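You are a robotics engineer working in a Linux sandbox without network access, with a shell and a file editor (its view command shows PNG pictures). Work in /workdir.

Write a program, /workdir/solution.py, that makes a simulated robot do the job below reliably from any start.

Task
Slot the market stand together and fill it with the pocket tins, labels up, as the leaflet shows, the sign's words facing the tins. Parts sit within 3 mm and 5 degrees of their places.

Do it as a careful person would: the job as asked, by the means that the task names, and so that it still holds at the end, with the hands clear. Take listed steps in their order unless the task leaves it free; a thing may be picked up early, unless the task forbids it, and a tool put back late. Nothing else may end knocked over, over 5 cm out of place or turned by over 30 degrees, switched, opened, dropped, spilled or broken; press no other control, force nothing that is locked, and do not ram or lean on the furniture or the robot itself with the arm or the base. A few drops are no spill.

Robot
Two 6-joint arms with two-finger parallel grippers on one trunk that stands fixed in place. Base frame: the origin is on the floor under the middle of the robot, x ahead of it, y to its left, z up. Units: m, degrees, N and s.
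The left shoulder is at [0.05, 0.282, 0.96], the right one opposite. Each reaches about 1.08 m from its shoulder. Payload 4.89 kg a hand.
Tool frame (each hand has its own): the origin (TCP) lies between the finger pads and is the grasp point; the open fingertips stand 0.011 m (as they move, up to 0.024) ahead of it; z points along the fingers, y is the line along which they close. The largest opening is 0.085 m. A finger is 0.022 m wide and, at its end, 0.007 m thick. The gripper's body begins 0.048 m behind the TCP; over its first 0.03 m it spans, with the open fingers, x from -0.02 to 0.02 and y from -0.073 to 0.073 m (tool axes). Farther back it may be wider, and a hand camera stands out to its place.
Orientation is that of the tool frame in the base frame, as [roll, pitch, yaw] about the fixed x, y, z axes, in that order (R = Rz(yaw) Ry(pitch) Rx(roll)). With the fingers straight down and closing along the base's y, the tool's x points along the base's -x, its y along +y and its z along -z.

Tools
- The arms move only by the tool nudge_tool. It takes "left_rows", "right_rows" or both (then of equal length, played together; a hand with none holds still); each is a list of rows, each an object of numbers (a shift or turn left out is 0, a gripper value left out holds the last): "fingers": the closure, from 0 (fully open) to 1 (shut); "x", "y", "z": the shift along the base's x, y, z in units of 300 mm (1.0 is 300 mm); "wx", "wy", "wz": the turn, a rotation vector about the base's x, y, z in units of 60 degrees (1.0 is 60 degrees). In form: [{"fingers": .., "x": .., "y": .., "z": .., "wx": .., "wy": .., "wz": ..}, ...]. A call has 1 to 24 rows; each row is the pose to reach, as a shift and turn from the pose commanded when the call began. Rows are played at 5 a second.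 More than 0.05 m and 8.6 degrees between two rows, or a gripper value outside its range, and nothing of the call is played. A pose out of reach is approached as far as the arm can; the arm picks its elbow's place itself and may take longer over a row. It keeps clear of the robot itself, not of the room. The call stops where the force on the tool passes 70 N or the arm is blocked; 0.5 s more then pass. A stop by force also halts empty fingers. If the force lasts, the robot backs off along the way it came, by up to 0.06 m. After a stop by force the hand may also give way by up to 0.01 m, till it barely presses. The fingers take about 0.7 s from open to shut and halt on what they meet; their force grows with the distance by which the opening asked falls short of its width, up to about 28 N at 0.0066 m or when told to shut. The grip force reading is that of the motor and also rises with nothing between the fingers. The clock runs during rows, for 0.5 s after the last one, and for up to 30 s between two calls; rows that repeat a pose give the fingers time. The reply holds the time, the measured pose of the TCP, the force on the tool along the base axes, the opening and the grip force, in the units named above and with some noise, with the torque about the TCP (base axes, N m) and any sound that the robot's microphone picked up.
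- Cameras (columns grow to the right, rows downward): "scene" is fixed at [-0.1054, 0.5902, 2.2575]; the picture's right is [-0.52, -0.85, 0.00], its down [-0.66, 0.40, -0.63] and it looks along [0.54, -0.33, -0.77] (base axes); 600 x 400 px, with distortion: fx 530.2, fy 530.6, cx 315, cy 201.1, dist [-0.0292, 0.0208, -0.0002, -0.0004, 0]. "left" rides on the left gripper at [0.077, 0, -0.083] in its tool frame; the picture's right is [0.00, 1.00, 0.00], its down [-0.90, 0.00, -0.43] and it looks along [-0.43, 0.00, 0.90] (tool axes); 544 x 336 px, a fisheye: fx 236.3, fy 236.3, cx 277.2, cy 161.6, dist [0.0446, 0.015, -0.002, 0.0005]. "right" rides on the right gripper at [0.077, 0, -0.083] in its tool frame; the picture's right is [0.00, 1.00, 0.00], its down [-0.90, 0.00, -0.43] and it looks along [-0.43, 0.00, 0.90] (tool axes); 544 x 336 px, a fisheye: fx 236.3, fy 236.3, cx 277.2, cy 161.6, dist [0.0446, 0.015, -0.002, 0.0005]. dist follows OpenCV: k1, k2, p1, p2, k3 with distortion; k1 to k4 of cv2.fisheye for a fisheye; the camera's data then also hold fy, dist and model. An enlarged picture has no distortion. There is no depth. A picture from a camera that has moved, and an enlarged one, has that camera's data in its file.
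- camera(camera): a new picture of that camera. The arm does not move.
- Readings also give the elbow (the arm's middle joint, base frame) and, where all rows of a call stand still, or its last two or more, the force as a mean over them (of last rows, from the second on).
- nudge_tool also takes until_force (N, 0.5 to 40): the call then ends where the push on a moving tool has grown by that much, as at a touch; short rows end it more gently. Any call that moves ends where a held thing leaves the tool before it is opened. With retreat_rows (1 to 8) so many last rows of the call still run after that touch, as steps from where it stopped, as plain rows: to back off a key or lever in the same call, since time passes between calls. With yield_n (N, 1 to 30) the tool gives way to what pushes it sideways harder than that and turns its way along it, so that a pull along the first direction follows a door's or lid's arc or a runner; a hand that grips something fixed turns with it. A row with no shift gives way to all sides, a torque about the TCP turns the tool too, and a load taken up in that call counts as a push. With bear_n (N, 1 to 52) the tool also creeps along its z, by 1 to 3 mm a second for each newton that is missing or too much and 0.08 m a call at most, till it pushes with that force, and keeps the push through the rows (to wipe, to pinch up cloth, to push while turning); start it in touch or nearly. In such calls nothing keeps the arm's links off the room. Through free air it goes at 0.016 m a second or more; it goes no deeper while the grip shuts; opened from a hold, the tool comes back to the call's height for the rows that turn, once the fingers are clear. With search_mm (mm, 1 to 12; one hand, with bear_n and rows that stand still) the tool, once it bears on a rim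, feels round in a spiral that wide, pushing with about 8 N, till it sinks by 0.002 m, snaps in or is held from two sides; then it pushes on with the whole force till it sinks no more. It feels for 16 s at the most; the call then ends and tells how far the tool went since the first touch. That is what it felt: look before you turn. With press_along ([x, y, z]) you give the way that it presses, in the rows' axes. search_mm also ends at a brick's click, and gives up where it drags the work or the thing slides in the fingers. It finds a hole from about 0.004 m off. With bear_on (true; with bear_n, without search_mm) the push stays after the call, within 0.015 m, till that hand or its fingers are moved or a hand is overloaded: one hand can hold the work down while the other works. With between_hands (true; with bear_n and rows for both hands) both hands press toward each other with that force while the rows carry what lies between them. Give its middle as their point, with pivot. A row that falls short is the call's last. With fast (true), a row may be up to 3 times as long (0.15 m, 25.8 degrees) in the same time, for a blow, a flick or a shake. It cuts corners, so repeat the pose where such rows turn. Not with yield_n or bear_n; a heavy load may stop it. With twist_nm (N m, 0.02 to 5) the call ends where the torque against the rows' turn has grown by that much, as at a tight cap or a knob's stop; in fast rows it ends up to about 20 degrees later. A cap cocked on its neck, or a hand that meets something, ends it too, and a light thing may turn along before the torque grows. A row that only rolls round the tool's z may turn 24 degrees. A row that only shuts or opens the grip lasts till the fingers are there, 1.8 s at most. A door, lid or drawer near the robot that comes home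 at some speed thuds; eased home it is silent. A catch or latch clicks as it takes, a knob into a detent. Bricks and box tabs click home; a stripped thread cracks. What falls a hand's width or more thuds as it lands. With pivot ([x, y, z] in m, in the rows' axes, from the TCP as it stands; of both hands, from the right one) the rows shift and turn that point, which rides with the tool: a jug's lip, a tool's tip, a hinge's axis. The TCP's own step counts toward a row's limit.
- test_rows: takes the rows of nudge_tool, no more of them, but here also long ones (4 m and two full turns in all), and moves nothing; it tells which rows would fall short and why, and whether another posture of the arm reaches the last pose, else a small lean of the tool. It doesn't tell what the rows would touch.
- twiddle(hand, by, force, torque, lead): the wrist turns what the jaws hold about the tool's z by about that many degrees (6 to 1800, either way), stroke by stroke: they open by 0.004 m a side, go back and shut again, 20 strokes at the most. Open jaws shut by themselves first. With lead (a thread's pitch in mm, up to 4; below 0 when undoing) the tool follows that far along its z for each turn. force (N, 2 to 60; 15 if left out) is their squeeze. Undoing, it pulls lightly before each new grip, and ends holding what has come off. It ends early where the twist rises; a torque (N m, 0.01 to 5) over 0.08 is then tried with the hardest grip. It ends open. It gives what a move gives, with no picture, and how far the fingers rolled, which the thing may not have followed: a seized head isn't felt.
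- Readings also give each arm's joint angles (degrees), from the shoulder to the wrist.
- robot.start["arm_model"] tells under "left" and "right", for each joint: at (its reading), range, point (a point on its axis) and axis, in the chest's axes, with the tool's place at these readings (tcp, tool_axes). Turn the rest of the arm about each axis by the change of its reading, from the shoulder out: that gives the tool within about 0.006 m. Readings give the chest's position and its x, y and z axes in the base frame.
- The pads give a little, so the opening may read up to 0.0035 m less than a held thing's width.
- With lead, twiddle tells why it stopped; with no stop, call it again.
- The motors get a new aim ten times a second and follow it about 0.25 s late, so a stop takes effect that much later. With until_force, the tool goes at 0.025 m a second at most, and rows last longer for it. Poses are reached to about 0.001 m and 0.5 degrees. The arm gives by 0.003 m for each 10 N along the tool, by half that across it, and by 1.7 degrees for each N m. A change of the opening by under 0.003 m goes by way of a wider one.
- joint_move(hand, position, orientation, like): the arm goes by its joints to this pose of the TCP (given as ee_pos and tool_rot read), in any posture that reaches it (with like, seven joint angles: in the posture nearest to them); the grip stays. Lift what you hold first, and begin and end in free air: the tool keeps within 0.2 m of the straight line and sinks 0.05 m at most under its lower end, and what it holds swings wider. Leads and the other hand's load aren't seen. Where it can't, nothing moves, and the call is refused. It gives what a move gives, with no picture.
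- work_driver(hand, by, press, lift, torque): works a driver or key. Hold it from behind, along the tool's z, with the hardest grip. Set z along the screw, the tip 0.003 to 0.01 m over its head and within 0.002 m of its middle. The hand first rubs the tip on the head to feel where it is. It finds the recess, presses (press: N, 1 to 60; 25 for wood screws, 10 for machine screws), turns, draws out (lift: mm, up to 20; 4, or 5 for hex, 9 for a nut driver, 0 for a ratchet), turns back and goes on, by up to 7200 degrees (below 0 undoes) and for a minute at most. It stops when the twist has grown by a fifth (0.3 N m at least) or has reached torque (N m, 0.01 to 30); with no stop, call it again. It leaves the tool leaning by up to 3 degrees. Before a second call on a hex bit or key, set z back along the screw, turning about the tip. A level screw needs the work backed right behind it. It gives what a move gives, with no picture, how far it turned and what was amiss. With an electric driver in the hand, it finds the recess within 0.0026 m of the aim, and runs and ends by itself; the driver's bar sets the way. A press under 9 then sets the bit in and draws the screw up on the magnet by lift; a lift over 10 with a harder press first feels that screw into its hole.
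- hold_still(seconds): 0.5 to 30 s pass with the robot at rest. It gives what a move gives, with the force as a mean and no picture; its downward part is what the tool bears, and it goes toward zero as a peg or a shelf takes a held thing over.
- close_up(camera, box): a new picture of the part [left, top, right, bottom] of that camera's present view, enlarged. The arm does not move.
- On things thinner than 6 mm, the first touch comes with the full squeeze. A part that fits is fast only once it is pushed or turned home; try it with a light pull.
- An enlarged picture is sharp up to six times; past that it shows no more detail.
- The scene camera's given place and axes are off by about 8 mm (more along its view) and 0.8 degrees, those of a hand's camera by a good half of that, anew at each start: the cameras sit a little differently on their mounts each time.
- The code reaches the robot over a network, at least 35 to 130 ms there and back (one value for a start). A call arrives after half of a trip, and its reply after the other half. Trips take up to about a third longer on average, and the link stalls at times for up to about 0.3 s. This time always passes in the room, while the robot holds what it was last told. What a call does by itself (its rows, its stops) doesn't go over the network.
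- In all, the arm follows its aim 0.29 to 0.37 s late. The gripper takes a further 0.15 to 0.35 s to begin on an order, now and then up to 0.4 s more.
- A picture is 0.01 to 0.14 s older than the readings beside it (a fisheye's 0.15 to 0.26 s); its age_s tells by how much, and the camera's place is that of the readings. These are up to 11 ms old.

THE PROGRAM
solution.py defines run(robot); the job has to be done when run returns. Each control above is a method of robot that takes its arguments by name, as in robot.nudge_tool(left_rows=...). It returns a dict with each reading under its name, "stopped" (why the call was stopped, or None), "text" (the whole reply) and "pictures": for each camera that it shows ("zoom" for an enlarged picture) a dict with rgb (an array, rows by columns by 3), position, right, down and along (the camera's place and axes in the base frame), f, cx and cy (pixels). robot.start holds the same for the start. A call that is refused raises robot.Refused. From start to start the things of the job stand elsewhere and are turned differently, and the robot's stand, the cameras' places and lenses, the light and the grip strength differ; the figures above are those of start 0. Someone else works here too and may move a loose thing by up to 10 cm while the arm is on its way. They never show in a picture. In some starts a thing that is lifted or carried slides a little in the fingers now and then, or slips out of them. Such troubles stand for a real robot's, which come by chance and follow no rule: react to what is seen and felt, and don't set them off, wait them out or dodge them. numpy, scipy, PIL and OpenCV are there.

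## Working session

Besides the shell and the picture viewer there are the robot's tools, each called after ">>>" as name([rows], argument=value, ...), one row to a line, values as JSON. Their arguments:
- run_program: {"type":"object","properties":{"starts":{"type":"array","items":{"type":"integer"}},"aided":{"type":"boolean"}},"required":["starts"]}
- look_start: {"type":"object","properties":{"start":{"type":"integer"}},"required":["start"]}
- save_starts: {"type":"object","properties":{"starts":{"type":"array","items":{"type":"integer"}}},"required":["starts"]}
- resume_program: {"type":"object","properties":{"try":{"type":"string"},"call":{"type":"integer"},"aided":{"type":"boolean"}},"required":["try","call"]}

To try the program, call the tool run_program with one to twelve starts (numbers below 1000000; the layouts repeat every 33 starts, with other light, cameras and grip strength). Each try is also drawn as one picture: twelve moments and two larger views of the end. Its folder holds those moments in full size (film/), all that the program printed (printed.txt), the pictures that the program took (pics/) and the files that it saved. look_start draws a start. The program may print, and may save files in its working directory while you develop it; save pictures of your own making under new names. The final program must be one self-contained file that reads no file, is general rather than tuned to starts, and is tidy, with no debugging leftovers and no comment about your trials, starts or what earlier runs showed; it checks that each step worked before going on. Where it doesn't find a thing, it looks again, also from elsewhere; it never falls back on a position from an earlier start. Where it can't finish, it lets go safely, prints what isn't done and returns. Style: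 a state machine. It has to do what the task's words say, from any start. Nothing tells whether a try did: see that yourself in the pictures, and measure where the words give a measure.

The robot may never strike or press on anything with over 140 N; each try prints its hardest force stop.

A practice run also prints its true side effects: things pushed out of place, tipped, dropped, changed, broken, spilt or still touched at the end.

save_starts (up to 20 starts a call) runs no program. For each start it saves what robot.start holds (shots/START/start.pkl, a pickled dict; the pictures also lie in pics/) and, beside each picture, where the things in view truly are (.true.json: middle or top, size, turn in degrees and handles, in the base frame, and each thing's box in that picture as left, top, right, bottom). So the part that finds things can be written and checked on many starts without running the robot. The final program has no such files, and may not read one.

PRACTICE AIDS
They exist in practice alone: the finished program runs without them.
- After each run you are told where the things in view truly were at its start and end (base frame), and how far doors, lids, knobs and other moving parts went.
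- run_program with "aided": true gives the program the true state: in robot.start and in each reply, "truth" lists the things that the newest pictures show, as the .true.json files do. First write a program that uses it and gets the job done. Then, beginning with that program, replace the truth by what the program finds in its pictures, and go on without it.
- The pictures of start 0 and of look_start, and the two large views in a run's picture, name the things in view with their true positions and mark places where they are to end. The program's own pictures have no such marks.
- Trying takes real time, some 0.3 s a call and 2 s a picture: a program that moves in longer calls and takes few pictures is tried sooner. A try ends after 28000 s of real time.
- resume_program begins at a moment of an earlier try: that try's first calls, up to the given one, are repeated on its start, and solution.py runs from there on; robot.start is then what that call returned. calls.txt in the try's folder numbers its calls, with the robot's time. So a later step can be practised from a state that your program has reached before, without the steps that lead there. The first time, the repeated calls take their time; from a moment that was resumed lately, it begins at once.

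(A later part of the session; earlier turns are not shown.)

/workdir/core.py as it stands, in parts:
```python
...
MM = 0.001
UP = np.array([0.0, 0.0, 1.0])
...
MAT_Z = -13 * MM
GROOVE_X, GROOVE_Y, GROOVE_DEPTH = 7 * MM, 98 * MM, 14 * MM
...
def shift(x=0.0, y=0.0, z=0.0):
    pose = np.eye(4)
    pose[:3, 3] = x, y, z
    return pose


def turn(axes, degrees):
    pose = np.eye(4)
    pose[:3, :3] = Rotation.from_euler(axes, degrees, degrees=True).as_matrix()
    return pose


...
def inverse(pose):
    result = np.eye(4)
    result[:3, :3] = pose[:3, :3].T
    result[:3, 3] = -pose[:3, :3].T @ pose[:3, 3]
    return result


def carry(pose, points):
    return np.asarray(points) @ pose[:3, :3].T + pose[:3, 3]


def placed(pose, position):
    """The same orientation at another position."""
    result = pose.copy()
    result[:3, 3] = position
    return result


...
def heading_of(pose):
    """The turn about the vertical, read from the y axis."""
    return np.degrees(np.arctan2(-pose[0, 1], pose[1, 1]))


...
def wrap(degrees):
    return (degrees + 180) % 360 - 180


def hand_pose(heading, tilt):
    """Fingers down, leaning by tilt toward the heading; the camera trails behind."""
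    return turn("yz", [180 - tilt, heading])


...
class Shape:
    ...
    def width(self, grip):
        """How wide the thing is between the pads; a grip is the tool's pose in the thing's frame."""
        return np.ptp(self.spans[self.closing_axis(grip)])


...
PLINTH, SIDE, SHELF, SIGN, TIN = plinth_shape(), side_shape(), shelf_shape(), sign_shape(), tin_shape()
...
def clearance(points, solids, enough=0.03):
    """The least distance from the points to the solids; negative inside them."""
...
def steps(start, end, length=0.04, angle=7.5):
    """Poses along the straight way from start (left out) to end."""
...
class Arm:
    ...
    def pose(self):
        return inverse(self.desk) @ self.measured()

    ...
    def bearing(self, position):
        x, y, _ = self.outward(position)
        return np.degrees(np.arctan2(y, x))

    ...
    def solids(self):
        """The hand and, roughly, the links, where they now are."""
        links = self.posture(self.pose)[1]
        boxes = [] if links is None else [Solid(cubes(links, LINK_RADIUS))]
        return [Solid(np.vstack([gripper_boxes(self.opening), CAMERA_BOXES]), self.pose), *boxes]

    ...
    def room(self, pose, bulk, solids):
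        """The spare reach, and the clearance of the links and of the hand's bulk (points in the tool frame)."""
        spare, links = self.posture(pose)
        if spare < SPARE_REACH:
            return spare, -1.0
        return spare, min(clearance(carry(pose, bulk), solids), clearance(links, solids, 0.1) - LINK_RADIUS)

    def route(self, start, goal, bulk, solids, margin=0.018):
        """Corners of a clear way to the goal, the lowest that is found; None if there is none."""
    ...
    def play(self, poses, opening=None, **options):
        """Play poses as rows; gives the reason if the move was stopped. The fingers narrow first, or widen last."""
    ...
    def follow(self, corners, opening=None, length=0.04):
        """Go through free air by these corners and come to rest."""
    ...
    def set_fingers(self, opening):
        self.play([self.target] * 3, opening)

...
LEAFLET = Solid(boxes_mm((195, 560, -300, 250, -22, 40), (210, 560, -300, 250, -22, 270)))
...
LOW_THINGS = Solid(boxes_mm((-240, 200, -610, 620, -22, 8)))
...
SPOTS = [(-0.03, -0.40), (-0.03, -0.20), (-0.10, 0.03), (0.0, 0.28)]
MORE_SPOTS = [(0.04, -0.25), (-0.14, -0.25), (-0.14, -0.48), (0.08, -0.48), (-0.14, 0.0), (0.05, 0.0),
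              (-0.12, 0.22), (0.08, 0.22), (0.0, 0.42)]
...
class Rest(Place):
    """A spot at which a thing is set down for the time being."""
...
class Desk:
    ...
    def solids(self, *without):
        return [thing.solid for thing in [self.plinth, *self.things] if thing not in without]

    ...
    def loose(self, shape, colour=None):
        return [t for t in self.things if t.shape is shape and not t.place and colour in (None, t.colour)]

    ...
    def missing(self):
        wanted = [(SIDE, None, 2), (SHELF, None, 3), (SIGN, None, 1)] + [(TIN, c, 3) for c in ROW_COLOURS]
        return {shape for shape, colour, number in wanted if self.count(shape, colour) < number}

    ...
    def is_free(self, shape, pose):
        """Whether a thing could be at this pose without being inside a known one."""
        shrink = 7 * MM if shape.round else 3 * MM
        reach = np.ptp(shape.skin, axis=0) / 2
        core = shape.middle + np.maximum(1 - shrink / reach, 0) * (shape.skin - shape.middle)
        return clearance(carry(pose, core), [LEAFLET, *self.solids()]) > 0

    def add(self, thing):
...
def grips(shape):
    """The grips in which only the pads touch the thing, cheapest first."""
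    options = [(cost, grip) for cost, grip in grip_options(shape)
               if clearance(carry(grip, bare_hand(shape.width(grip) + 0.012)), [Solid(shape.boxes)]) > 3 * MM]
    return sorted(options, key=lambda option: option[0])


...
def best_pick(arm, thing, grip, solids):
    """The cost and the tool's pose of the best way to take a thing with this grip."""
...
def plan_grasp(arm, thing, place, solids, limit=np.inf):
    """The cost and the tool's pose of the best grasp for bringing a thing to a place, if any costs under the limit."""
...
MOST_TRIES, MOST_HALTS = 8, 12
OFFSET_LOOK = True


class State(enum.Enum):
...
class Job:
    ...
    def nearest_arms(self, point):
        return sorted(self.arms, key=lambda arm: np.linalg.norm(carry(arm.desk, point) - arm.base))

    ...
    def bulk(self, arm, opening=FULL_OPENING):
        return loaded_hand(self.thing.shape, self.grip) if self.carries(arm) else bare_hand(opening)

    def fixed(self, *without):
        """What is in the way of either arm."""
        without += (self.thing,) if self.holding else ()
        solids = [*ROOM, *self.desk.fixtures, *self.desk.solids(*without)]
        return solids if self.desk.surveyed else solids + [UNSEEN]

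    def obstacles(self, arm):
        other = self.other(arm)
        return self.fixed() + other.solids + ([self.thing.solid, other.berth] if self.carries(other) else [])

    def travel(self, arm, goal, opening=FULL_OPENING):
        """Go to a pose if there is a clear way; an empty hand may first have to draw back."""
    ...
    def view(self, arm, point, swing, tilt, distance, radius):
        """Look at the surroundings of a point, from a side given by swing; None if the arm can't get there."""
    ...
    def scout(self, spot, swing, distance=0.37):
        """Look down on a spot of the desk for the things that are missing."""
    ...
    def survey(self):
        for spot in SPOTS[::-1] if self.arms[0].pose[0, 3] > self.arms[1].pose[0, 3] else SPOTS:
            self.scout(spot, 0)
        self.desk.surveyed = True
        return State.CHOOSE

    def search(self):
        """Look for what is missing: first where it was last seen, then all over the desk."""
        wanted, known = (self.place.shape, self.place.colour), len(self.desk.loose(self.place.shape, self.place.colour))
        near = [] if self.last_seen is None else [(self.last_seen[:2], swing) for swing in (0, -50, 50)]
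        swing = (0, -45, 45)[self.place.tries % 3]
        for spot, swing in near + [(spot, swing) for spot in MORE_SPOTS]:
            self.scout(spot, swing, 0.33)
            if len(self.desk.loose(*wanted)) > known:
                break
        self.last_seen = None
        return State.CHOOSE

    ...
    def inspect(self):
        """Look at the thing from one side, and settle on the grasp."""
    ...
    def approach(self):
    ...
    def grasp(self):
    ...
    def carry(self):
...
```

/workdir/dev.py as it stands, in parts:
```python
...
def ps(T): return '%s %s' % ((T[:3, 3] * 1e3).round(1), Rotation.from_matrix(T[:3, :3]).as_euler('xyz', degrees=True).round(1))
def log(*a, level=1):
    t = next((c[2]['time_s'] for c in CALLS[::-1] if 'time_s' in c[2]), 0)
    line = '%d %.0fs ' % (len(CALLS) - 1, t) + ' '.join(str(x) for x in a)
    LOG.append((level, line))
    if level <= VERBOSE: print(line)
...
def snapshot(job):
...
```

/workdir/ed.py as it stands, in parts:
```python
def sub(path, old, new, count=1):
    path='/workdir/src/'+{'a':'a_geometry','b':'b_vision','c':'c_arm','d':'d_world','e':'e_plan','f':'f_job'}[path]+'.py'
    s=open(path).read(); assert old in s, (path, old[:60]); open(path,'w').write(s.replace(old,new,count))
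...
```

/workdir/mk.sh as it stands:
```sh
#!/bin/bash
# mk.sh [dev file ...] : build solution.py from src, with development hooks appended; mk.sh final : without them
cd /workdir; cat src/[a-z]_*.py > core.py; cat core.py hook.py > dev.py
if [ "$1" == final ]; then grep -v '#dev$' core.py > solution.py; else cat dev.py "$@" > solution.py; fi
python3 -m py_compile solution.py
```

```bash
cd /workdir && sed -n 300,560p src/f_job.py; cat hook.py; cat ed.py; cat sm.py
```

```text
    # Putting it in its place.

    def over_place(self, height, aside=(0, 0)):
        """The tool's pose that holds the thing this high over its place."""
        return self.place.home() @ self.seat_pose @ shift(*aside, height) @ self.grip

    def put_back(self):
        if isinstance(self.place, Rest):
            return State.FINISH
        self.thing.failed.append(self.origin @ self.grip)
        self.place, self.looks = Rest(self.thing.shape, self.origin), 0
        return State.CARRY

    def carry(self):
        arm, place = self.arm, self.place
        if not self.grasps_it():
            return State.RECOVER
        self.park(self.other(arm))
        cost, seat = best_put(arm, place, self.grip, self.fixed(), -2.5 * MM)
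        if isinstance(place, Forks):
            seat = seat @ shift(x=-np.copysign(ASIDE, arm.outward(seat[:3, 3]) @ seat[:3, 0]))
        self.seat_pose, self.misses = inverse(place.home()) @ seat, []
        log("carry", place.name, round(cost, 1), ps(self.seat_pose))  #dev
        heights = place.depth + HOVER + np.array([0] if place.shape is TIN else [0.012, 0])
        if (cost < np.inf or isinstance(place, Rest)) and any(self.travel(arm, self.over_place(h)) for h in heights):
            return State.ALIGN
        return self.put_back()

    def second_view(self):
        """The other hand's view of the held thing and its place, as a list of one or none."""
        other, middle, view = self.other(self.arm), self.thing.middle - 0.025 * UP, None
        across = wrap(2 * (heading_of(self.thing.pose) + 90 - other.bearing(middle))) / 2
        for distance in (0.42, 0.55):
            with contextlib.suppress(Halted):  # the robot keeps its arms apart by a measure of its own
                view = view or self.view(other, middle, np.clip(0.6 * across, -40, 40), 25, distance, 0.17)
        self.park(other)
        if view is None:
            return []
        view.blockers = self.arm.solids
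        if not register(view, self.desk.stand, self.desk.solids(), 0.004 if other.calibrated else 0.02):
            return []
        register(view, [below.thing for below in self.place.below], self.desk.solids(), 0.002)
        return [view]

    def refit_grip(self, view):
        """Find how the thing lies between the pads, if it shows; its own hand sees a side or the sign only edge on."""
        arm, thing = self.arm, self.thing
        solids, known = self.desk.solids(thing), arm.pad_offset is not None
        fit = None if thing.shape in (SIDE, SIGN) else find_in_hand(thing.shape, self.grip, [view], solids, known)
        if not fit or (thing.shape is SHELF and fit.support < 0.78):
            fit = find_in_hand(thing.shape, self.grip, [view, *self.second_view()], solids, known)
        distance, angle = gap_between(fit.pose, view.tool @ inverse(self.grip))
        log("in hand", ps(self.grip @ inverse(view.tool) @ fit.pose), np.round(fit.shares, 2) * 100, fit.count, "pad", arm.name, "%.1f" % (1e3 * (inverse(view.tool) @ fit.pose)[1, 3]))  #dev
        if not fit.good(0.5, 20) or max(fit.shares) < 0.65:
            return False
        arm.pad_offset = (inverse(view.tool) @ fit.pose)[1, 3]
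        if thing.shape is TIN and distance < 3 * MM and angle < 5:
            self.grip = centred(TIN, self.grip, arm.pad_offset)
        else:
            self.grip, thing.pose = inverse(fit.pose) @ view.tool, fit.pose
        return True

    def refit_supports(self, views):
        """Find where the things under the place now are; tells whether the views bear them out."""
        found = not self.place.below
        for support in (below.thing for below in self.place.below):
            sigma = (1, 1, 0, 0.4, 0, 0.2) if support.shape is SIDE else (1, 1, 0, 0, 0, 0.3)
            fit = fit_pose(support.shape, support.pose, views, sigma, 2 * MM, self.desk.solids(support))
            log("  support", ps(inverse(support.pose) @ fit.pose), np.round(fit.shares, 2) * 100, fit.count)  #dev
            if fit.good():
                support.pose = fit.pose
            found |= fit.good() or support is not self.desk.plinth
        return found

    def align(self):
        """Look at the thing over its place, and bring it straight above."""
        arm, thing, place = self.arm, self.thing, self.place
        if not self.grasps_it():
            return State.RECOVER
        self.looks += 1
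        if self.looks > 9 or (len(self.misses) > 2 * PECKS and not isinstance(place, Rest)):
            return self.put_back()
        if isinstance(place, Forks) and OFFSET_LOOK:  # to look past the sign at the slots
            arm.follow([shift(x=-0.035) @ self.over_place(place.depth + HOVER)], length=0.012)
        thing.pose, before = arm.pose @ inverse(self.grip), self.over_place(0)
        view = arm.look(np.vstack([thing.outline(0.03), carry(place.home(), thing.shape.skin)]))
        if not self.refit_supports([view]) and self.looks == 1 and self.follow_stand(arm):
            return State.CARRY
        self.refit_grip(view)
        distance, angle = gap_between(before, self.over_place(0))
        if distance > 8 * MM or angle > 6:
            return State.CARRY
        arm.settle(self.over_place(place.depth + HOVER / 2))
        return State.SEAT

    def offset(self):
        """Where the held thing is, in its own axes: across its place, and how high over it."""
        return (self.arm.pose - self.over_place(0))[:3, 3] @ (self.place.home() @ self.seat_pose)[:3, :3]

    def raised(self, height):
        """The arm's present aim, moved along the way in which the thing enters."""
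        return shift(*height * (self.place.home() @ self.seat_pose)[:3, 2]) @ self.arm.target

    def lower(self, force, **options):
        """Lower the thing till it meets this force; tells whether it is then in its place."""
        self.arm.feel(self.raised(-self.offset()[2] - 3 * MM), force, 1.5 * MM, **options)
        log("peck", self.offset() * 1e3, np.degrees(rotation_between(self.over_place(0), self.arm.pose)), self.arm.force)  #dev
        return self.offset()[2] < (4 * MM if self.place.shape is TIN else 3 * MM)

    def insert(self):
        """Lower the thing, harder once it has entered; tells whether it can then be let go."""
        arm, thing, place = self.arm, self.thing, self.place
        if thing.shape is SIDE:
            return self.lower(10, yield_n=2)
        if not isinstance(place, Forks):
            return self.lower(4) or (self.offset()[2] < place.depth - 4 * MM and self.lower(8))
        standing = place.depth - 7 * MM  # a leaning sign wedges before it is down, and rights itself when let go
        self.lower(4)
        if standing < self.offset()[2] < place.depth - 2.5 * MM:
            self.lower(7)
        if self.offset()[2] > standing or not self.grasps_it():
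            return False
        thing.pose = arm.pose @ inverse(self.grip)
        seen = self.refit_grip(arm.look(thing.outline(0.03)))  # an end that is held up swivels the sign unfelt
        log("ends", place.notches(thing.pose)[:, 2] * 1e3, seen)  #dev
        return seen and place.notches(thing.pose)[:, 2].max() < standing

    def seat(self):
        """Lower the thing into its place; if it stops short, try a little beside."""
        arm, place = self.arm, self.place
        for _ in range(PECKS):
            if self.misses:
                arm.creep(self.over_place(place.depth + 3 * MM, next_aim(self.misses, SLACK[place.shape])))
            seated = self.insert()
            if not self.grasps_it():
                return State.RECOVER
            if seated:
                return State.RELEASE
            self.misses.append(self.offset()[:2])
            on_rim = abs(self.offset()[2] - place.depth) < 3 * MM
            if on_rim and place.shape in (TIN, SHELF) and (len(self.misses) >= 2 * PECKS or isinstance(place, Rest)):
                return State.RELEASE  # it lies steady where it is, and can be taken up again
            arm.follow([self.raised(max(place.depth - self.offset()[2], 0) + 3 * MM)], length=0.008)
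            if not on_rim:
                break  # it may have swivelled or slid in the fingers
        arm.follow([self.raised(HOVER / 2)], length=0.008)
        return State.ALIGN

    def release(self):
        self.thing.pose = self.arm.pose @ inverse(self.grip)
        self.withdraw(RELEASE_PLAY)
        return State.CHOOSE if isinstance(self.place, Rest) else State.VERIFY

    def slide(self):
        """Push the sign along by its end till its notches drop over the sides, which lean along a little."""
        sign, solids = self.thing, self.fixed(self.thing)
        along = self.place.notches(sign.pose)[:, 0].mean()
        end = np.copysign(1, along)
        cost, tool, arm = min(((*best_push(arm, sign, end, solids), arm) for arm in self.arms if arm.calibrated),
                              key=lambda option: option[0])
        outward, self.arm = end * sign.pose[:3, 0], arm
        log("slide", arm.name, "%.1f" % cost, self.place.notches(sign.pose).ravel() * 1e3, ps(inverse(sign.pose) @ tool))  #dev
        beside = shift(*0.012 * outward) @ tool
        self.park(self.other(arm))
        if cost == np.inf or not self.travel(arm, back(beside, 0.05), 0):
            return self.lose_track()
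        arm.settle(beside)
        arm.settle(shift(*2 * MM * outward) @ tool)
        stopped = arm.feel(shift(*-(abs(along) + 5 * MM) * outward - 8 * MM * UP) @ tool, 2.5, 0.8 * MM)
        log("pushed", stopped, carry(inverse(sign.pose), arm.pose[:3, 3]) * 1e3, arm.force)  #dev
        arm.follow([beside, back(beside, 0.05)], length=0.008)
        return State.VERIFY

    def verify(self):
        arm, thing, place = self.arm, self.thing, self.place
        small, solids = thing.shape is TIN, self.desk.solids(thing)
        upright = place.home() @ turn("z", heading_of(self.seat_pose))
        guesses = [upright, placed(upright, thing.pose[:3, 3])]
        guesses += [shift(z=place.rise / 2) @ upright @ turn("y", roll) for roll in (-4, 4)] + [shift(z=place.rise) @ upright]
        views = [arm.look(thing.outline(0.02))]
        for swing in (None, 0, 50, -50) if small else (0, 50, -50):
            view = swing is not None and self.view(arm, thing.middle, swing, 15, *((0.19, 0.05) if small else (0.3, 0.14)))
            views = views[-1:] + [view] if view else views
            if thing.shape is SIGN:
                self.refit_supports(views)
            fits = [fit_pose(thing.shape, guess, views, (3, 3, 3, 5, 5, 0 if small else 2), 4 * MM, solids) for guess in guesses]
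            fit = max(fits, key=lambda fit: fit.count)
            pose = faced(fit.pose, views[-1], solids) if thing.shape is SIGN else fit.pose
            log("verify", ps(inverse(place.home()) @ pose), np.round(fit.shares, 2) * 100, fit.count)  #dev
            if fit.good(0.5) and place.holds(pose):
                thing.pose = pose
                place.fill(thing)
                return State.CHOOSE
            if fit.good() and place.cradles(pose):
                break
        if not fit.good(0.5):
            return self.lose_track()
        thing.pose = pose
        return State.CHOOSE

    # When things go wrong, and the end.

    def recover(self):
        """After a move was stopped or a thing was lost: back off, and see what the hand still holds."""
        arm, self.halted = self.halted, None
        self.halts += 1
        lost = self.holding and not self.grasps_it()
        if lost:
            self.thing.pose, self.holding = self.arm.pose @ inverse(self.grip), False
        if self.halts > MOST_HALTS:
            return State.FINISH
        if arm:
            arm.play(steps(arm.target, shift(z=0.03) @ arm.target, 0.01))
        if lost:
            return self.lose_track()
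        if not self.desk.surveyed:
            return State.CALIBRATE
        return State.CARRY if self.holding else State.CHOOSE

    def review(self):
        """Look the whole stand over once more."""
        point = carry(self.desk.plinth.pose, (0, 0, 0.07))
        views = [view for view in (self.view(self.arm, point, swing, 20, 0.33, 0.17) for swing in (-20, 20)) if view]
        views = [view for view in views if register(view, self.desk.stand, self.desk.solids(), 0.004)]
        doubted = []
        for place in self.desk.places:
            thing = place.thing
            sigma = (2, 2, 2, 3, 3, 0 if thing.shape is TIN else 1)
            fit = fit_pose(thing.shape, thing.pose, views, sigma, 2 * MM, self.desk.solids(thing))
            log("review", place.name, ps(inverse(place.home()) @ fit.pose), np.round(fit.shares, 2) * 100, fit.count, place.holds(fit.pose), level=2 - (fit.support < 0.6 or not place.holds(fit.pose)))  #dev
            if fit.shares and (max(fit.shares) < 0.45 or not place.holds(fit.pose)):
                doubted.append(place)
        self.doubted = [place for place in doubted if place.shape in (SIDE, SHELF)]
        for place in doubted:
            if place not in self.doubted:
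                place.empty()
        return State.FINISH if doubted == self.doubted else State.CHOOSE

    def finish(self):
        """Set down whatever is still held, clear the hands, and tell what isn't done."""
        if self.holding:
            lowest = carry(self.arm.target @ inverse(self.grip), self.thing.shape.skin)[:, 2].min()
            self.arm.feel(shift(z=DESK_Z - lowest) @ self.arm.target, 4, 0.005)
            self.thing.pose = self.arm.pose @ inverse(self.grip)
            with contextlib.suppress(Halted):
                self.withdraw(RELEASE_PLAY)
        for arm in self.arms:
            with contextlib.suppress(Halted):
                self.park(arm)
        undone = [place.name for place in self.desk.places if not place.thing or place in self.doubted]
        print("Not done: " + ", ".join(undone) if undone else "The stand is assembled and filled.")
        return State.DONE


def run(robot):
    job = Job(robot)
    while job.state is not State.DONE:
        job.step()


# ======== development hooks
import pickle, time, sys, os, base64, zlib
np.set_printoptions(precision=1, suppress=True, linewidth=220)
LOG = []; VERBOSE = 0; CALLS = []; SNAPS = []
def ps(T): return '%s %s' % ((T[:3, 3] * 1e3).round(1), Rotation.from_matrix(T[:3, :3]).as_euler('xyz', degrees=True).round(1))
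def log(*a, level=1):
    t = next((c[2]['time_s'] for c in CALLS[::-1] if 'time_s' in c[2]), 0)
    line = '%d %.0fs ' % (len(CALLS) - 1, t) + ' '.join(str(x) for x in a)
    LOG.append((level, line))
    if level <= VERBOSE: print(line)
def slim(r):
    r = dict(r)
    if 'pictures' in r: r['pictures'] = {k: {a: b for a, b in p.items() if a != 'rgb'} for k, p in r['pictures'].items()}
    return r
class Recorder:
    def __init__(s, robot): s.r = robot; s.start = robot.start; s.Refused = robot.Refused; CALLS.append(('start', {}, slim(robot.start)))
    def __getattr__(s, name):
        def call(**k):
            r = getattr(s.r, name)(**k); CALLS.append((name, k, slim(r)))
            if r.get('stopped'): log('stopped:', r['stopped'], level=2)
            if 'heard' in r.get('text', ''): log('SOUND', [l for l in r['text'].split('\n') if 'heard' in l], level=1)
            return r
        return call
def snapshot(job):
    r = job.robot; job.robot = None
    for a in job.arms: a.robot = None
    class P(pickle.Pickler):
        def persistent_id(s, o):
            if isinstance(o, Shape): return ('shape', o.name)
            if isinstance(o, State): return ('state', o.name)
            if isinstance(o, type) and o.__name__ in globals() and globals()[o.__name__] is o and o.__module__ == Job.__module__: return ('class', o.__name__)
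        def reducer_override(s, o):
            if isinstance(o, View): return (int, ())
            return NotImplemented
    import io; f = io.BytesIO(); P(f, 2).dump(job)
    job.robot = r
    for a in job.arms: a.robot = r
    return f.getvalue()
def restore(data, robot):
    class U(pickle.Unpickler):
        def persistent_load(s, i):
            if i[0] == 'shape': return next(v for v in globals().values() if isinstance(v, Shape) and v.name == i[1])
            return State[i[1]] if i[0] == 'state' else globals()[i[1]]
    import io; job = U(io.BytesIO(data)).load(); job.robot = robot
    for a in job.arms: a.robot = robot; a.__dict__.setdefault('pad_offset', None)  # DEFAULTS
    for t in job.desk.things + [job.thing] * bool(job.thing): t.__dict__.setdefault('failed', [])
    return job
RESUME = None
def experiment(job): pass
def run(robot):
    robot = Recorder(robot); t0 = time.process_time()
    try:
        job = restore(zlib.decompress(base64.b64decode(RESUME)), robot) if RESUME else Job(robot)
        globals()['JOB'] = job
        while job.state is not State.DONE:
            try: SNAPS.append((len(CALLS) - 1, job.state.name, snapshot(job)))
            except Exception as e: log('no snapshot', repr(e), level=0)
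            log('==', job.state.name, level=1)
            job.step()
        SNAPS.append((len(CALLS) - 1, job.state.name, snapshot(job)))
        experiment(job)
    finally:
        log('cpu %.0f s' % (time.process_time() - t0), level=0)
        if getattr(robot.r, 'offline', 0) is not True:
            pickle.dump(dict(calls=CALLS, snaps=SNAPS, resume=RESUME), open('record.pkl', 'wb'))
            open('log.txt', 'w').write('\n'.join('%d|%s' % l for l in LOG) + '\n')
def sub(path, old, new, count=1):
    path='/workdir/src/'+{'a':'a_geometry','b':'b_vision','c':'c_arm','d':'d_world','e':'e_plan','f':'f_job'}[path]+'.py'
    s=open(path).read(); assert old in s, (path, old[:60]); open(path,'w').write(s.replace(old,new,count))
def between(path, a, b, new):
    path='/workdir/src/'+{'a':'a_geometry','b':'b_vision','c':'c_arm','d':'d_world','e':'e_plan','f':'f_job'}[path]+'.py'
    s=open(path).read(); i=s.index(a); j=s.index(b,i); open(path,'w').write(s[:i]+new+s[j:])
# sm.py RUNPREFIX : one-line summaries and anything unusual in the logs
import sys,glob,re
for d in sorted(glob.glob('/workdir/runs/%s*'%sys.argv[1])):
    try: L=[l[2:] for l in open(d+'/log.txt').read().split('\n') if l[:1] in '01' and l]
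    except Exception as e: print(d,'no log'); continue
    st=[l.split('== ')[1] for l in L if ' == ' in l]
    pecks=[]; 
    for l in L:
        if ' carry ' in l: pecks.append(0)
        if ' peck ' in l: pecks[-1]+=1
    print(d.split('/')[-1],'pecks',''.join(str(p) if p<10 else '(%d)'%p for p in pecks),{k:st.count(k) for k in('SEARCH','RECOVER','CHOOSE','ALIGN','REVIEW') if st.count(k)!={'CHOOSE':16,'ALIGN':15,'REVIEW':1}.get(k,0)},L[-1])
    for l in L:
        odd=any(k in l for k in('HALTED','SOUND','review','cost inf'))
        m=re.search(r'in hand \[([^\]]*)\] \[([^\]]*)\]',l)
        if m and (max(abs(float(x)) for x in m[1].split())>2.5 or max(abs(float(x)) for x in m[2].split())>2.5): odd=True
        m=re.search(r'(inspect|approach) .*\] \[[^\]]*\]\W+(?:np.float64\()?([0-9.]+)',l)
        if m and m[1]=='inspect' and float(m[2])<.6: odd=True
        if 'inspect None' in l or 'inspect False' in l or (' grasp ' in l and 'None' not in l): odd=True
        if odd: print('    ',re.sub(r' +',' ',l.replace('np.float64','').replace('np.int64',''))[:170])
```

```bash
cd /workdir && cat off.py t_plan.py sg.py lg.sh py.sh; ls runs | tail -30; ls shots
```

```text
from dev import *
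import dev,glob,re
from PIL import Image
class Run:
    def __init__(s,name):
        s.dir=sorted(glob.glob('/workdir/runs/%s*'%name))[-1]; d=pickle.load(open(s.dir+'/record.pkl','rb')); s.calls,s.snaps=d['calls'],d['snaps']
        files=sorted(glob.glob(s.dir+'/pics/*_zoom.png')); zs=[i for i,c in enumerate(s.calls) if c[0]=='close_up']
        s.files=dict(zip(zs,files[-len(zs):] if zs else []))
    def job(s,call=1e9): return restore([x for x in s.snaps if x[0]<=call][-1][2],None)
    def view(s,i):
        name=s.calls[i][1]['camera']; arm=[a for a in s.job().arms if a.name==name][0]
        pic=dict(s.calls[i][2]['pictures']['zoom']); pic['rgb']=np.array(Image.open(s.files[i]).convert('RGB'))
        arm.reading=next(c[2] for c in s.calls[:i][::-1] if c[0]=='start' or name+'_rows' in c[1])
        if hasattr(arm,'mount'): return View(pic,inverse(arm.desk)@camera_pose(pic)@inverse(arm.mount),arm.eye,arm.opening)
        return View(pic,arm.pose,arm.eye,arm.opening)
def overlay(view,items,solids=(),sc=1):
    im=cv2.resize(view.rgb,None,fx=sc,fy=sc,interpolation=cv2.INTER_CUBIC) if sc!=1 else view.rgb.copy()
    for shape,pose in items:
        index,found,_,st,scale=view.match(shape,pose,0.8*MM,solids); px=view.project(carry(pose,shape.points[index]))[0]
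        ok=(st>0)&(np.linalg.norm(px-found,axis=1)<np.maximum(1.2,.6*MM*scale))
        for p,o in zip(px,ok): cv2.circle(im,tuple((((p+.5)*sc-.5)*16).astype(int)),18,(0,80,255) if o else (255,0,0),-1,cv2.LINE_AA,4)
    return im[::-1,::-1]
def crop(view,im,point,half,sc=1):
    c=view.project(np.array([point]))[0][0]; c=((view.size-1-c)+.5)*sc
    return cv2.getRectSubPix(np.ascontiguousarray(im),(2*half,2*half),tuple(map(float,c)))
def sheet(ims,cols,name='pics/m.png',sc=1):
    ims=[cv2.resize(np.ascontiguousarray(i),None,fx=sc,fy=sc,interpolation=cv2.INTER_AREA) for i in ims]
    while len(ims)%cols: ims.append(ims[0]*0)
    cv2.imwrite(name,np.vstack([np.hstack(ims[i:i+cols]) for i in range(0,len(ims),cols)])[...,::-1])
from t_dry import *
def world(n):
    f,job=setup(n); D=job.desk; P=job.arms[0].desk; B=inverse(P)
    for t in truth(n):
        nm=t['name']; c=np.array(t['centre'])
        if 'side' in nm: T=B@shift(c[0],c[1],.749)@turn('z',t['yaw']+90); T=placed(turn('z',(heading_of(T)+90)%180-90),T[:3,3]); D.add(Thing(SIDE,T))
        elif 'shelf' in nm: D.add(Thing(SHELF,B@shift(c[0],c[1],.757)@turn('z',t['yaw'])))
        elif 'sign' in nm: T=B@shift(c[0],c[1],.749)@turn('z',t['yaw']); T=placed(turn('z',(heading_of(T)+90)%180-90),T[:3,3]); D.add(Thing(SIGN,T))
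        elif nm.endswith('tin'): D.add(Thing(TIN,B@shift(c[0],c[1],c[2]-.0095),nm.split()[0]))
    D.surveyed=True
    for a in job.arms:
        a.calibrated=np.linalg.norm(a.desk[:2,3]-a.base[:2])<1.03; job.park(a)
    return f,job
if __name__=='__main__':
  brief=sys.argv[1]=='-b'
  for n in map(int,sys.argv[1+brief:]):
    f,job=world(n); D=job.desk; print('start',n,len(D.things),end=' ' if brief else '\n')
    for place in D.places:
        t=time.time()
        if job.choose() is not State.INSPECT:
            print('  ',place.name,'NONE',len(D.loose(place.shape,place.colour)),end=' ' if brief else '\n'); place.thing=Thing(place.shape,place.home()); continue
        arm,thing,grip=job.arm,job.thing,job.grip; tool=thing.pose@grip; job.park(job.other(arm))
        c0=best_pick(arm,thing,grip,job.fixed(thing))[0]
        c,seat=best_put(arm,place,grip,job.fixed(thing)); put=seat@grip
        r=arm.route(shift(z=LIFT)@tool,seat@shift(z=place.depth+HOVER)@grip,loaded_hand(thing.shape,grip),job.fixed(thing)+job.other(arm).solids+[LOW_THINGS])
        line='  %-17s %-5s %.1f+%.1f from %s off %s head %.0f->%.0f tilt %.0f lean %.0f spare %.3f %.3f route %s %.1fs'%(place.name,arm.name,c0,c,(thing.pose[:2,3]*1e3).round(),(grip[:3,3]*1e3).round(),wrap(heading_of(tool)),heading_of(put),np.degrees(np.arcsin(-tool[2,0])),tilt_of(seat),arm.posture(tool)[0],arm.posture(put)[0],r and len(r),time.time()-t)
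        if not brief: print(line)
        elif not r or c0>7 or (c>7 and place.shape is not SIGN): print('\n'+line,end='')
        thing.pose=placed(turn('z',heading_of(seat)),place.home()[:3,3]); place.fill(thing)
    print()
# sg.py RUNPREFIX : the course of the sign's seating
import sys,glob,re,os
for d in sorted(glob.glob('/workdir/runs/%s*'%sys.argv[1])):
    if not os.path.exists(d+'/log.txt'): continue
    L=[l[2:] for l in open(d+'/log.txt').read().split('\n') if l[:1] in '01' and l]
    k=next((i for i,l in enumerate(L) if ' sign cost' in l),len(L)); out=[]
    for l in L[k:]:
        v=[[float(x) for x in g.split()] for g in re.findall(r'\[([-0-9. e]+)\]',l)]
        if ' peck ' in l: out.append('p(%.1f,r%.1f)%.0f'%(v[0][1],v[1][2],v[0][2]))
        elif ' ends ' in l: out.append('E%.0f/%.0f'%tuple(v[0])+'?'*('False' in l))
        elif ' in hand ' in l: out.append('H%.0f'%v[1][1]+('' if min(v[2] or [0])>=65 else '?'))
        elif ' support ' in l and len(sys.argv)>3: out.append('s%.1f/%s'%(v[0][0],l.split()[-1]))
        elif ' carry ' in l: out.append('\n  C:'+' '.join(l.split()[3:6] if 'again' in l else l.split()[3:5])+(' lean %.0f'%v[1][0] if v else ''))
        elif ' verify ' in l: out.append('V(%.0f,%.0f,%.0f;%.0f)'%(*v[0],v[1][1]))
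        elif ' pushed ' in l: out.append('PUSH'+'!'*('None' not in l))
        elif 'HALT' in l or 'SOUND' in l: out.append(l[:90])
    print(d[-12:],' '.join(out)[:int(sys.argv[2]) if len(sys.argv)>2 else 1500])
#!/bin/bash
# lg.sh run [grep pattern] : the level 0/1 log of a run
d=$(ls -d /workdir/runs/$1* | tail -1); grep -h '^[01]|' $d/log.txt | cut -c3- | grep -v ' == ' | grep -E "${2:-.}" | sed -e 's/  */ /g' -e 's/\[ /[/g' -e "s/np.float64//g" -e "s/np.int64//g"
#!/bin/bash
cd /workdir; PYTHONPATH=/workdir:$PYTHONPATH python3 "$@"
021_start119
021_start120
021_start121
021_start122
021_start123
022_start114
022_start116
022_start119
022_start123
023_start113
023_start114
023_start116
023_start123
024_start132
024_start140
024_start142
024_start146
025_start132
025_start133
025_start137
025_start144
025_start146
025_start149
026_start132
026_start133
026_start142
026_start146
026_start149
026_start160
027_start0
0
1
10
11
12
13
14
15
16
17
18
19
2
20
21
22
23
24
25
26
27
28
29
3
30
31
32
33
34
35
36
37
38
39
4
5
6
7
8
9
```

View /workdir/start0/pics/000_scene.png

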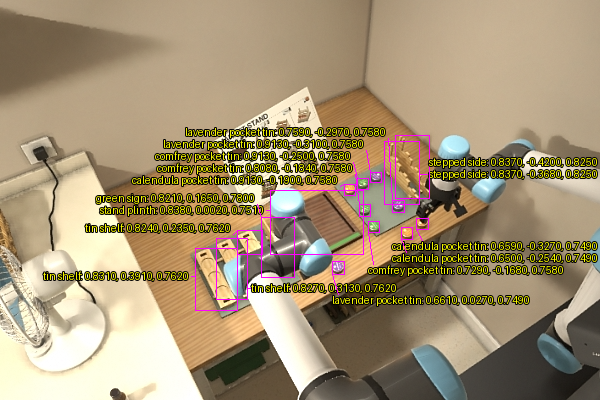

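```bash
cd /workdir && cp -r src src_ctx_bak && cat > _e.py <<'EOF'
from ed import *
sub('f','OFFSET_LOOK = True\n','')
sub('f',' and OFFSET_LOOK:',':')
sub('d','''        return clearance(carry(pose, core), [LEAFLET, *self.solids()]) > 0
''','''        apart = 0 if self.surveyed or shape.round else 8 * MM  # the parts come in racks, with room between them
        return clearance(carry(pose, core), [LEAFLET, *self.solids()]) > apart
''')
sub('f','''            self.scout(spot, 0)
        self.desk.surveyed = True
''','''            self.scout(spot, 0)
        for spot in MORE_SPOTS:
            if self.desk.missing() - {TIN}:
                self.scout(spot, 0)
        self.desk.surveyed = True
''')
sub('f','for spot in MORE_SPOTS]:','for spot in SPOTS + MORE_SPOTS]:')
EOF
python3 _e.py && cat > exp8.py <<'EOF'
# drop things on purpose and look at them
Job.choose0 = Job.choose
Job.choose = lambda self: State.DONE
def experiment(job):
    rng = np.random.default_rng(int(abs(job.robot.start['left_ee_pos'][0]) * 1e6)); D = job.desk
    for shape in (SIDE, SHELF, SIGN, TIN, TIN, TIN):
        options = []
        for thing in D.loose(shape):
            for arm in job.arms:
                if not arm.calibrated: continue
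                if shape is TIN:
                    for c, g in grips(TIN):
                        if g[0, 2] > 0.68 and c < 6:
                            c, tool = best_pick(arm, thing, g, job.fixed(thing)); options.append((c, arm, thing, tool))
                else:
                    c, tool = plan_grasp(arm, thing, Rest(shape, thing.pose), job.fixed(thing)); options.append((c + rng.random(), arm, thing, tool))
        c, arm, thing, tool = min(options, key=lambda o: o[0])
        if c == np.inf: continue
        job.arm, job.thing, job.grip, job.place = arm, thing, inverse(thing.pose) @ tool, Rest(shape, thing.pose); grip = job.grip
        try:
            if job.inspect() is not State.APPROACH: continue
            if shape is TIN: job.grip = grip
            if job.approach() is not State.GRASP or job.grasp() is not State.CARRY: continue
            w = shape.width(job.grip) + 0.02
            if shape is TIN:
                at = thing.pose[:3, 3] * (0, 1, 0) + (-0.14, 0, 0.04 + 0.03 * rng.random())
                for back_ in (-75, -65, -55, -45):
                    goal = next((g for g in (placed(hand_pose(arm.bearing(at) + s, back_), at) @ turn('z', r) for s in (90, -90, 135, -135, 180) for r in (0,)) if arm.room(g, job.bulk(arm), job.obstacles(arm))[1] > 0.008), None)
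                    if goal is not None and job.travel(arm, goal): break
                arm.set_fingers(w)
            else:
                home = {SIDE: shift(GROOVE_X, GROOVE_Y * rng.choice([-1, 1]), 0.035), SHELF: shift(0, 0, 0.08) @ turn('z', 90), SIGN: shift(0.08, 0, 0.16) @ turn('z', -90)}[shape]
                if shape is SHELF and abs(wrap(heading_of(home @ job.grip) - arm.bearing(home[:3, 3]))) > 120: home = home @ turn('z', 180)
                corners = arm.route(arm.target, home @ job.grip, job.bulk(arm), job.obstacles(arm) + [LOW_THINGS]) or [arm.target]
                poses = [arm.target] * 3
                for c in corners: poses += steps(poses[-1], c, 0.03)
                k = 3 if rng.random() < 0.4 else rng.integers(3, len(poses) + 1)
                arm.play(poses[:k], w)
            thing.pose = arm.pose @ inverse(job.grip); job.holding = False
            log('DROP', shape.name, ps(thing.pose), level=0)
            arm.follow([shift(z=0.05) @ arm.target])
            D.things.remove(thing); SNAPS.append((len(CALLS) - 1, 'DROP', snapshot(job)))
            p = thing.middle * (1, 1, 0) + MAT_Z * UP
            for swing, tilt, d in ((0, -5, 0.42), (-50, -5, 0.33), (50, 10, 0.28)):
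                if any(job.view(a, p, swing, tilt, d, 0.55 * d) for a in job.nearest_arms(p) if a.calibrated): log('DVIEW', shape.name, len(CALLS) - 1)
        except Halted as h:
            log('HALTED', h, level=0); job.holding = False
EOF
./mk.sh exp8.py
```

```text
(no output)
```

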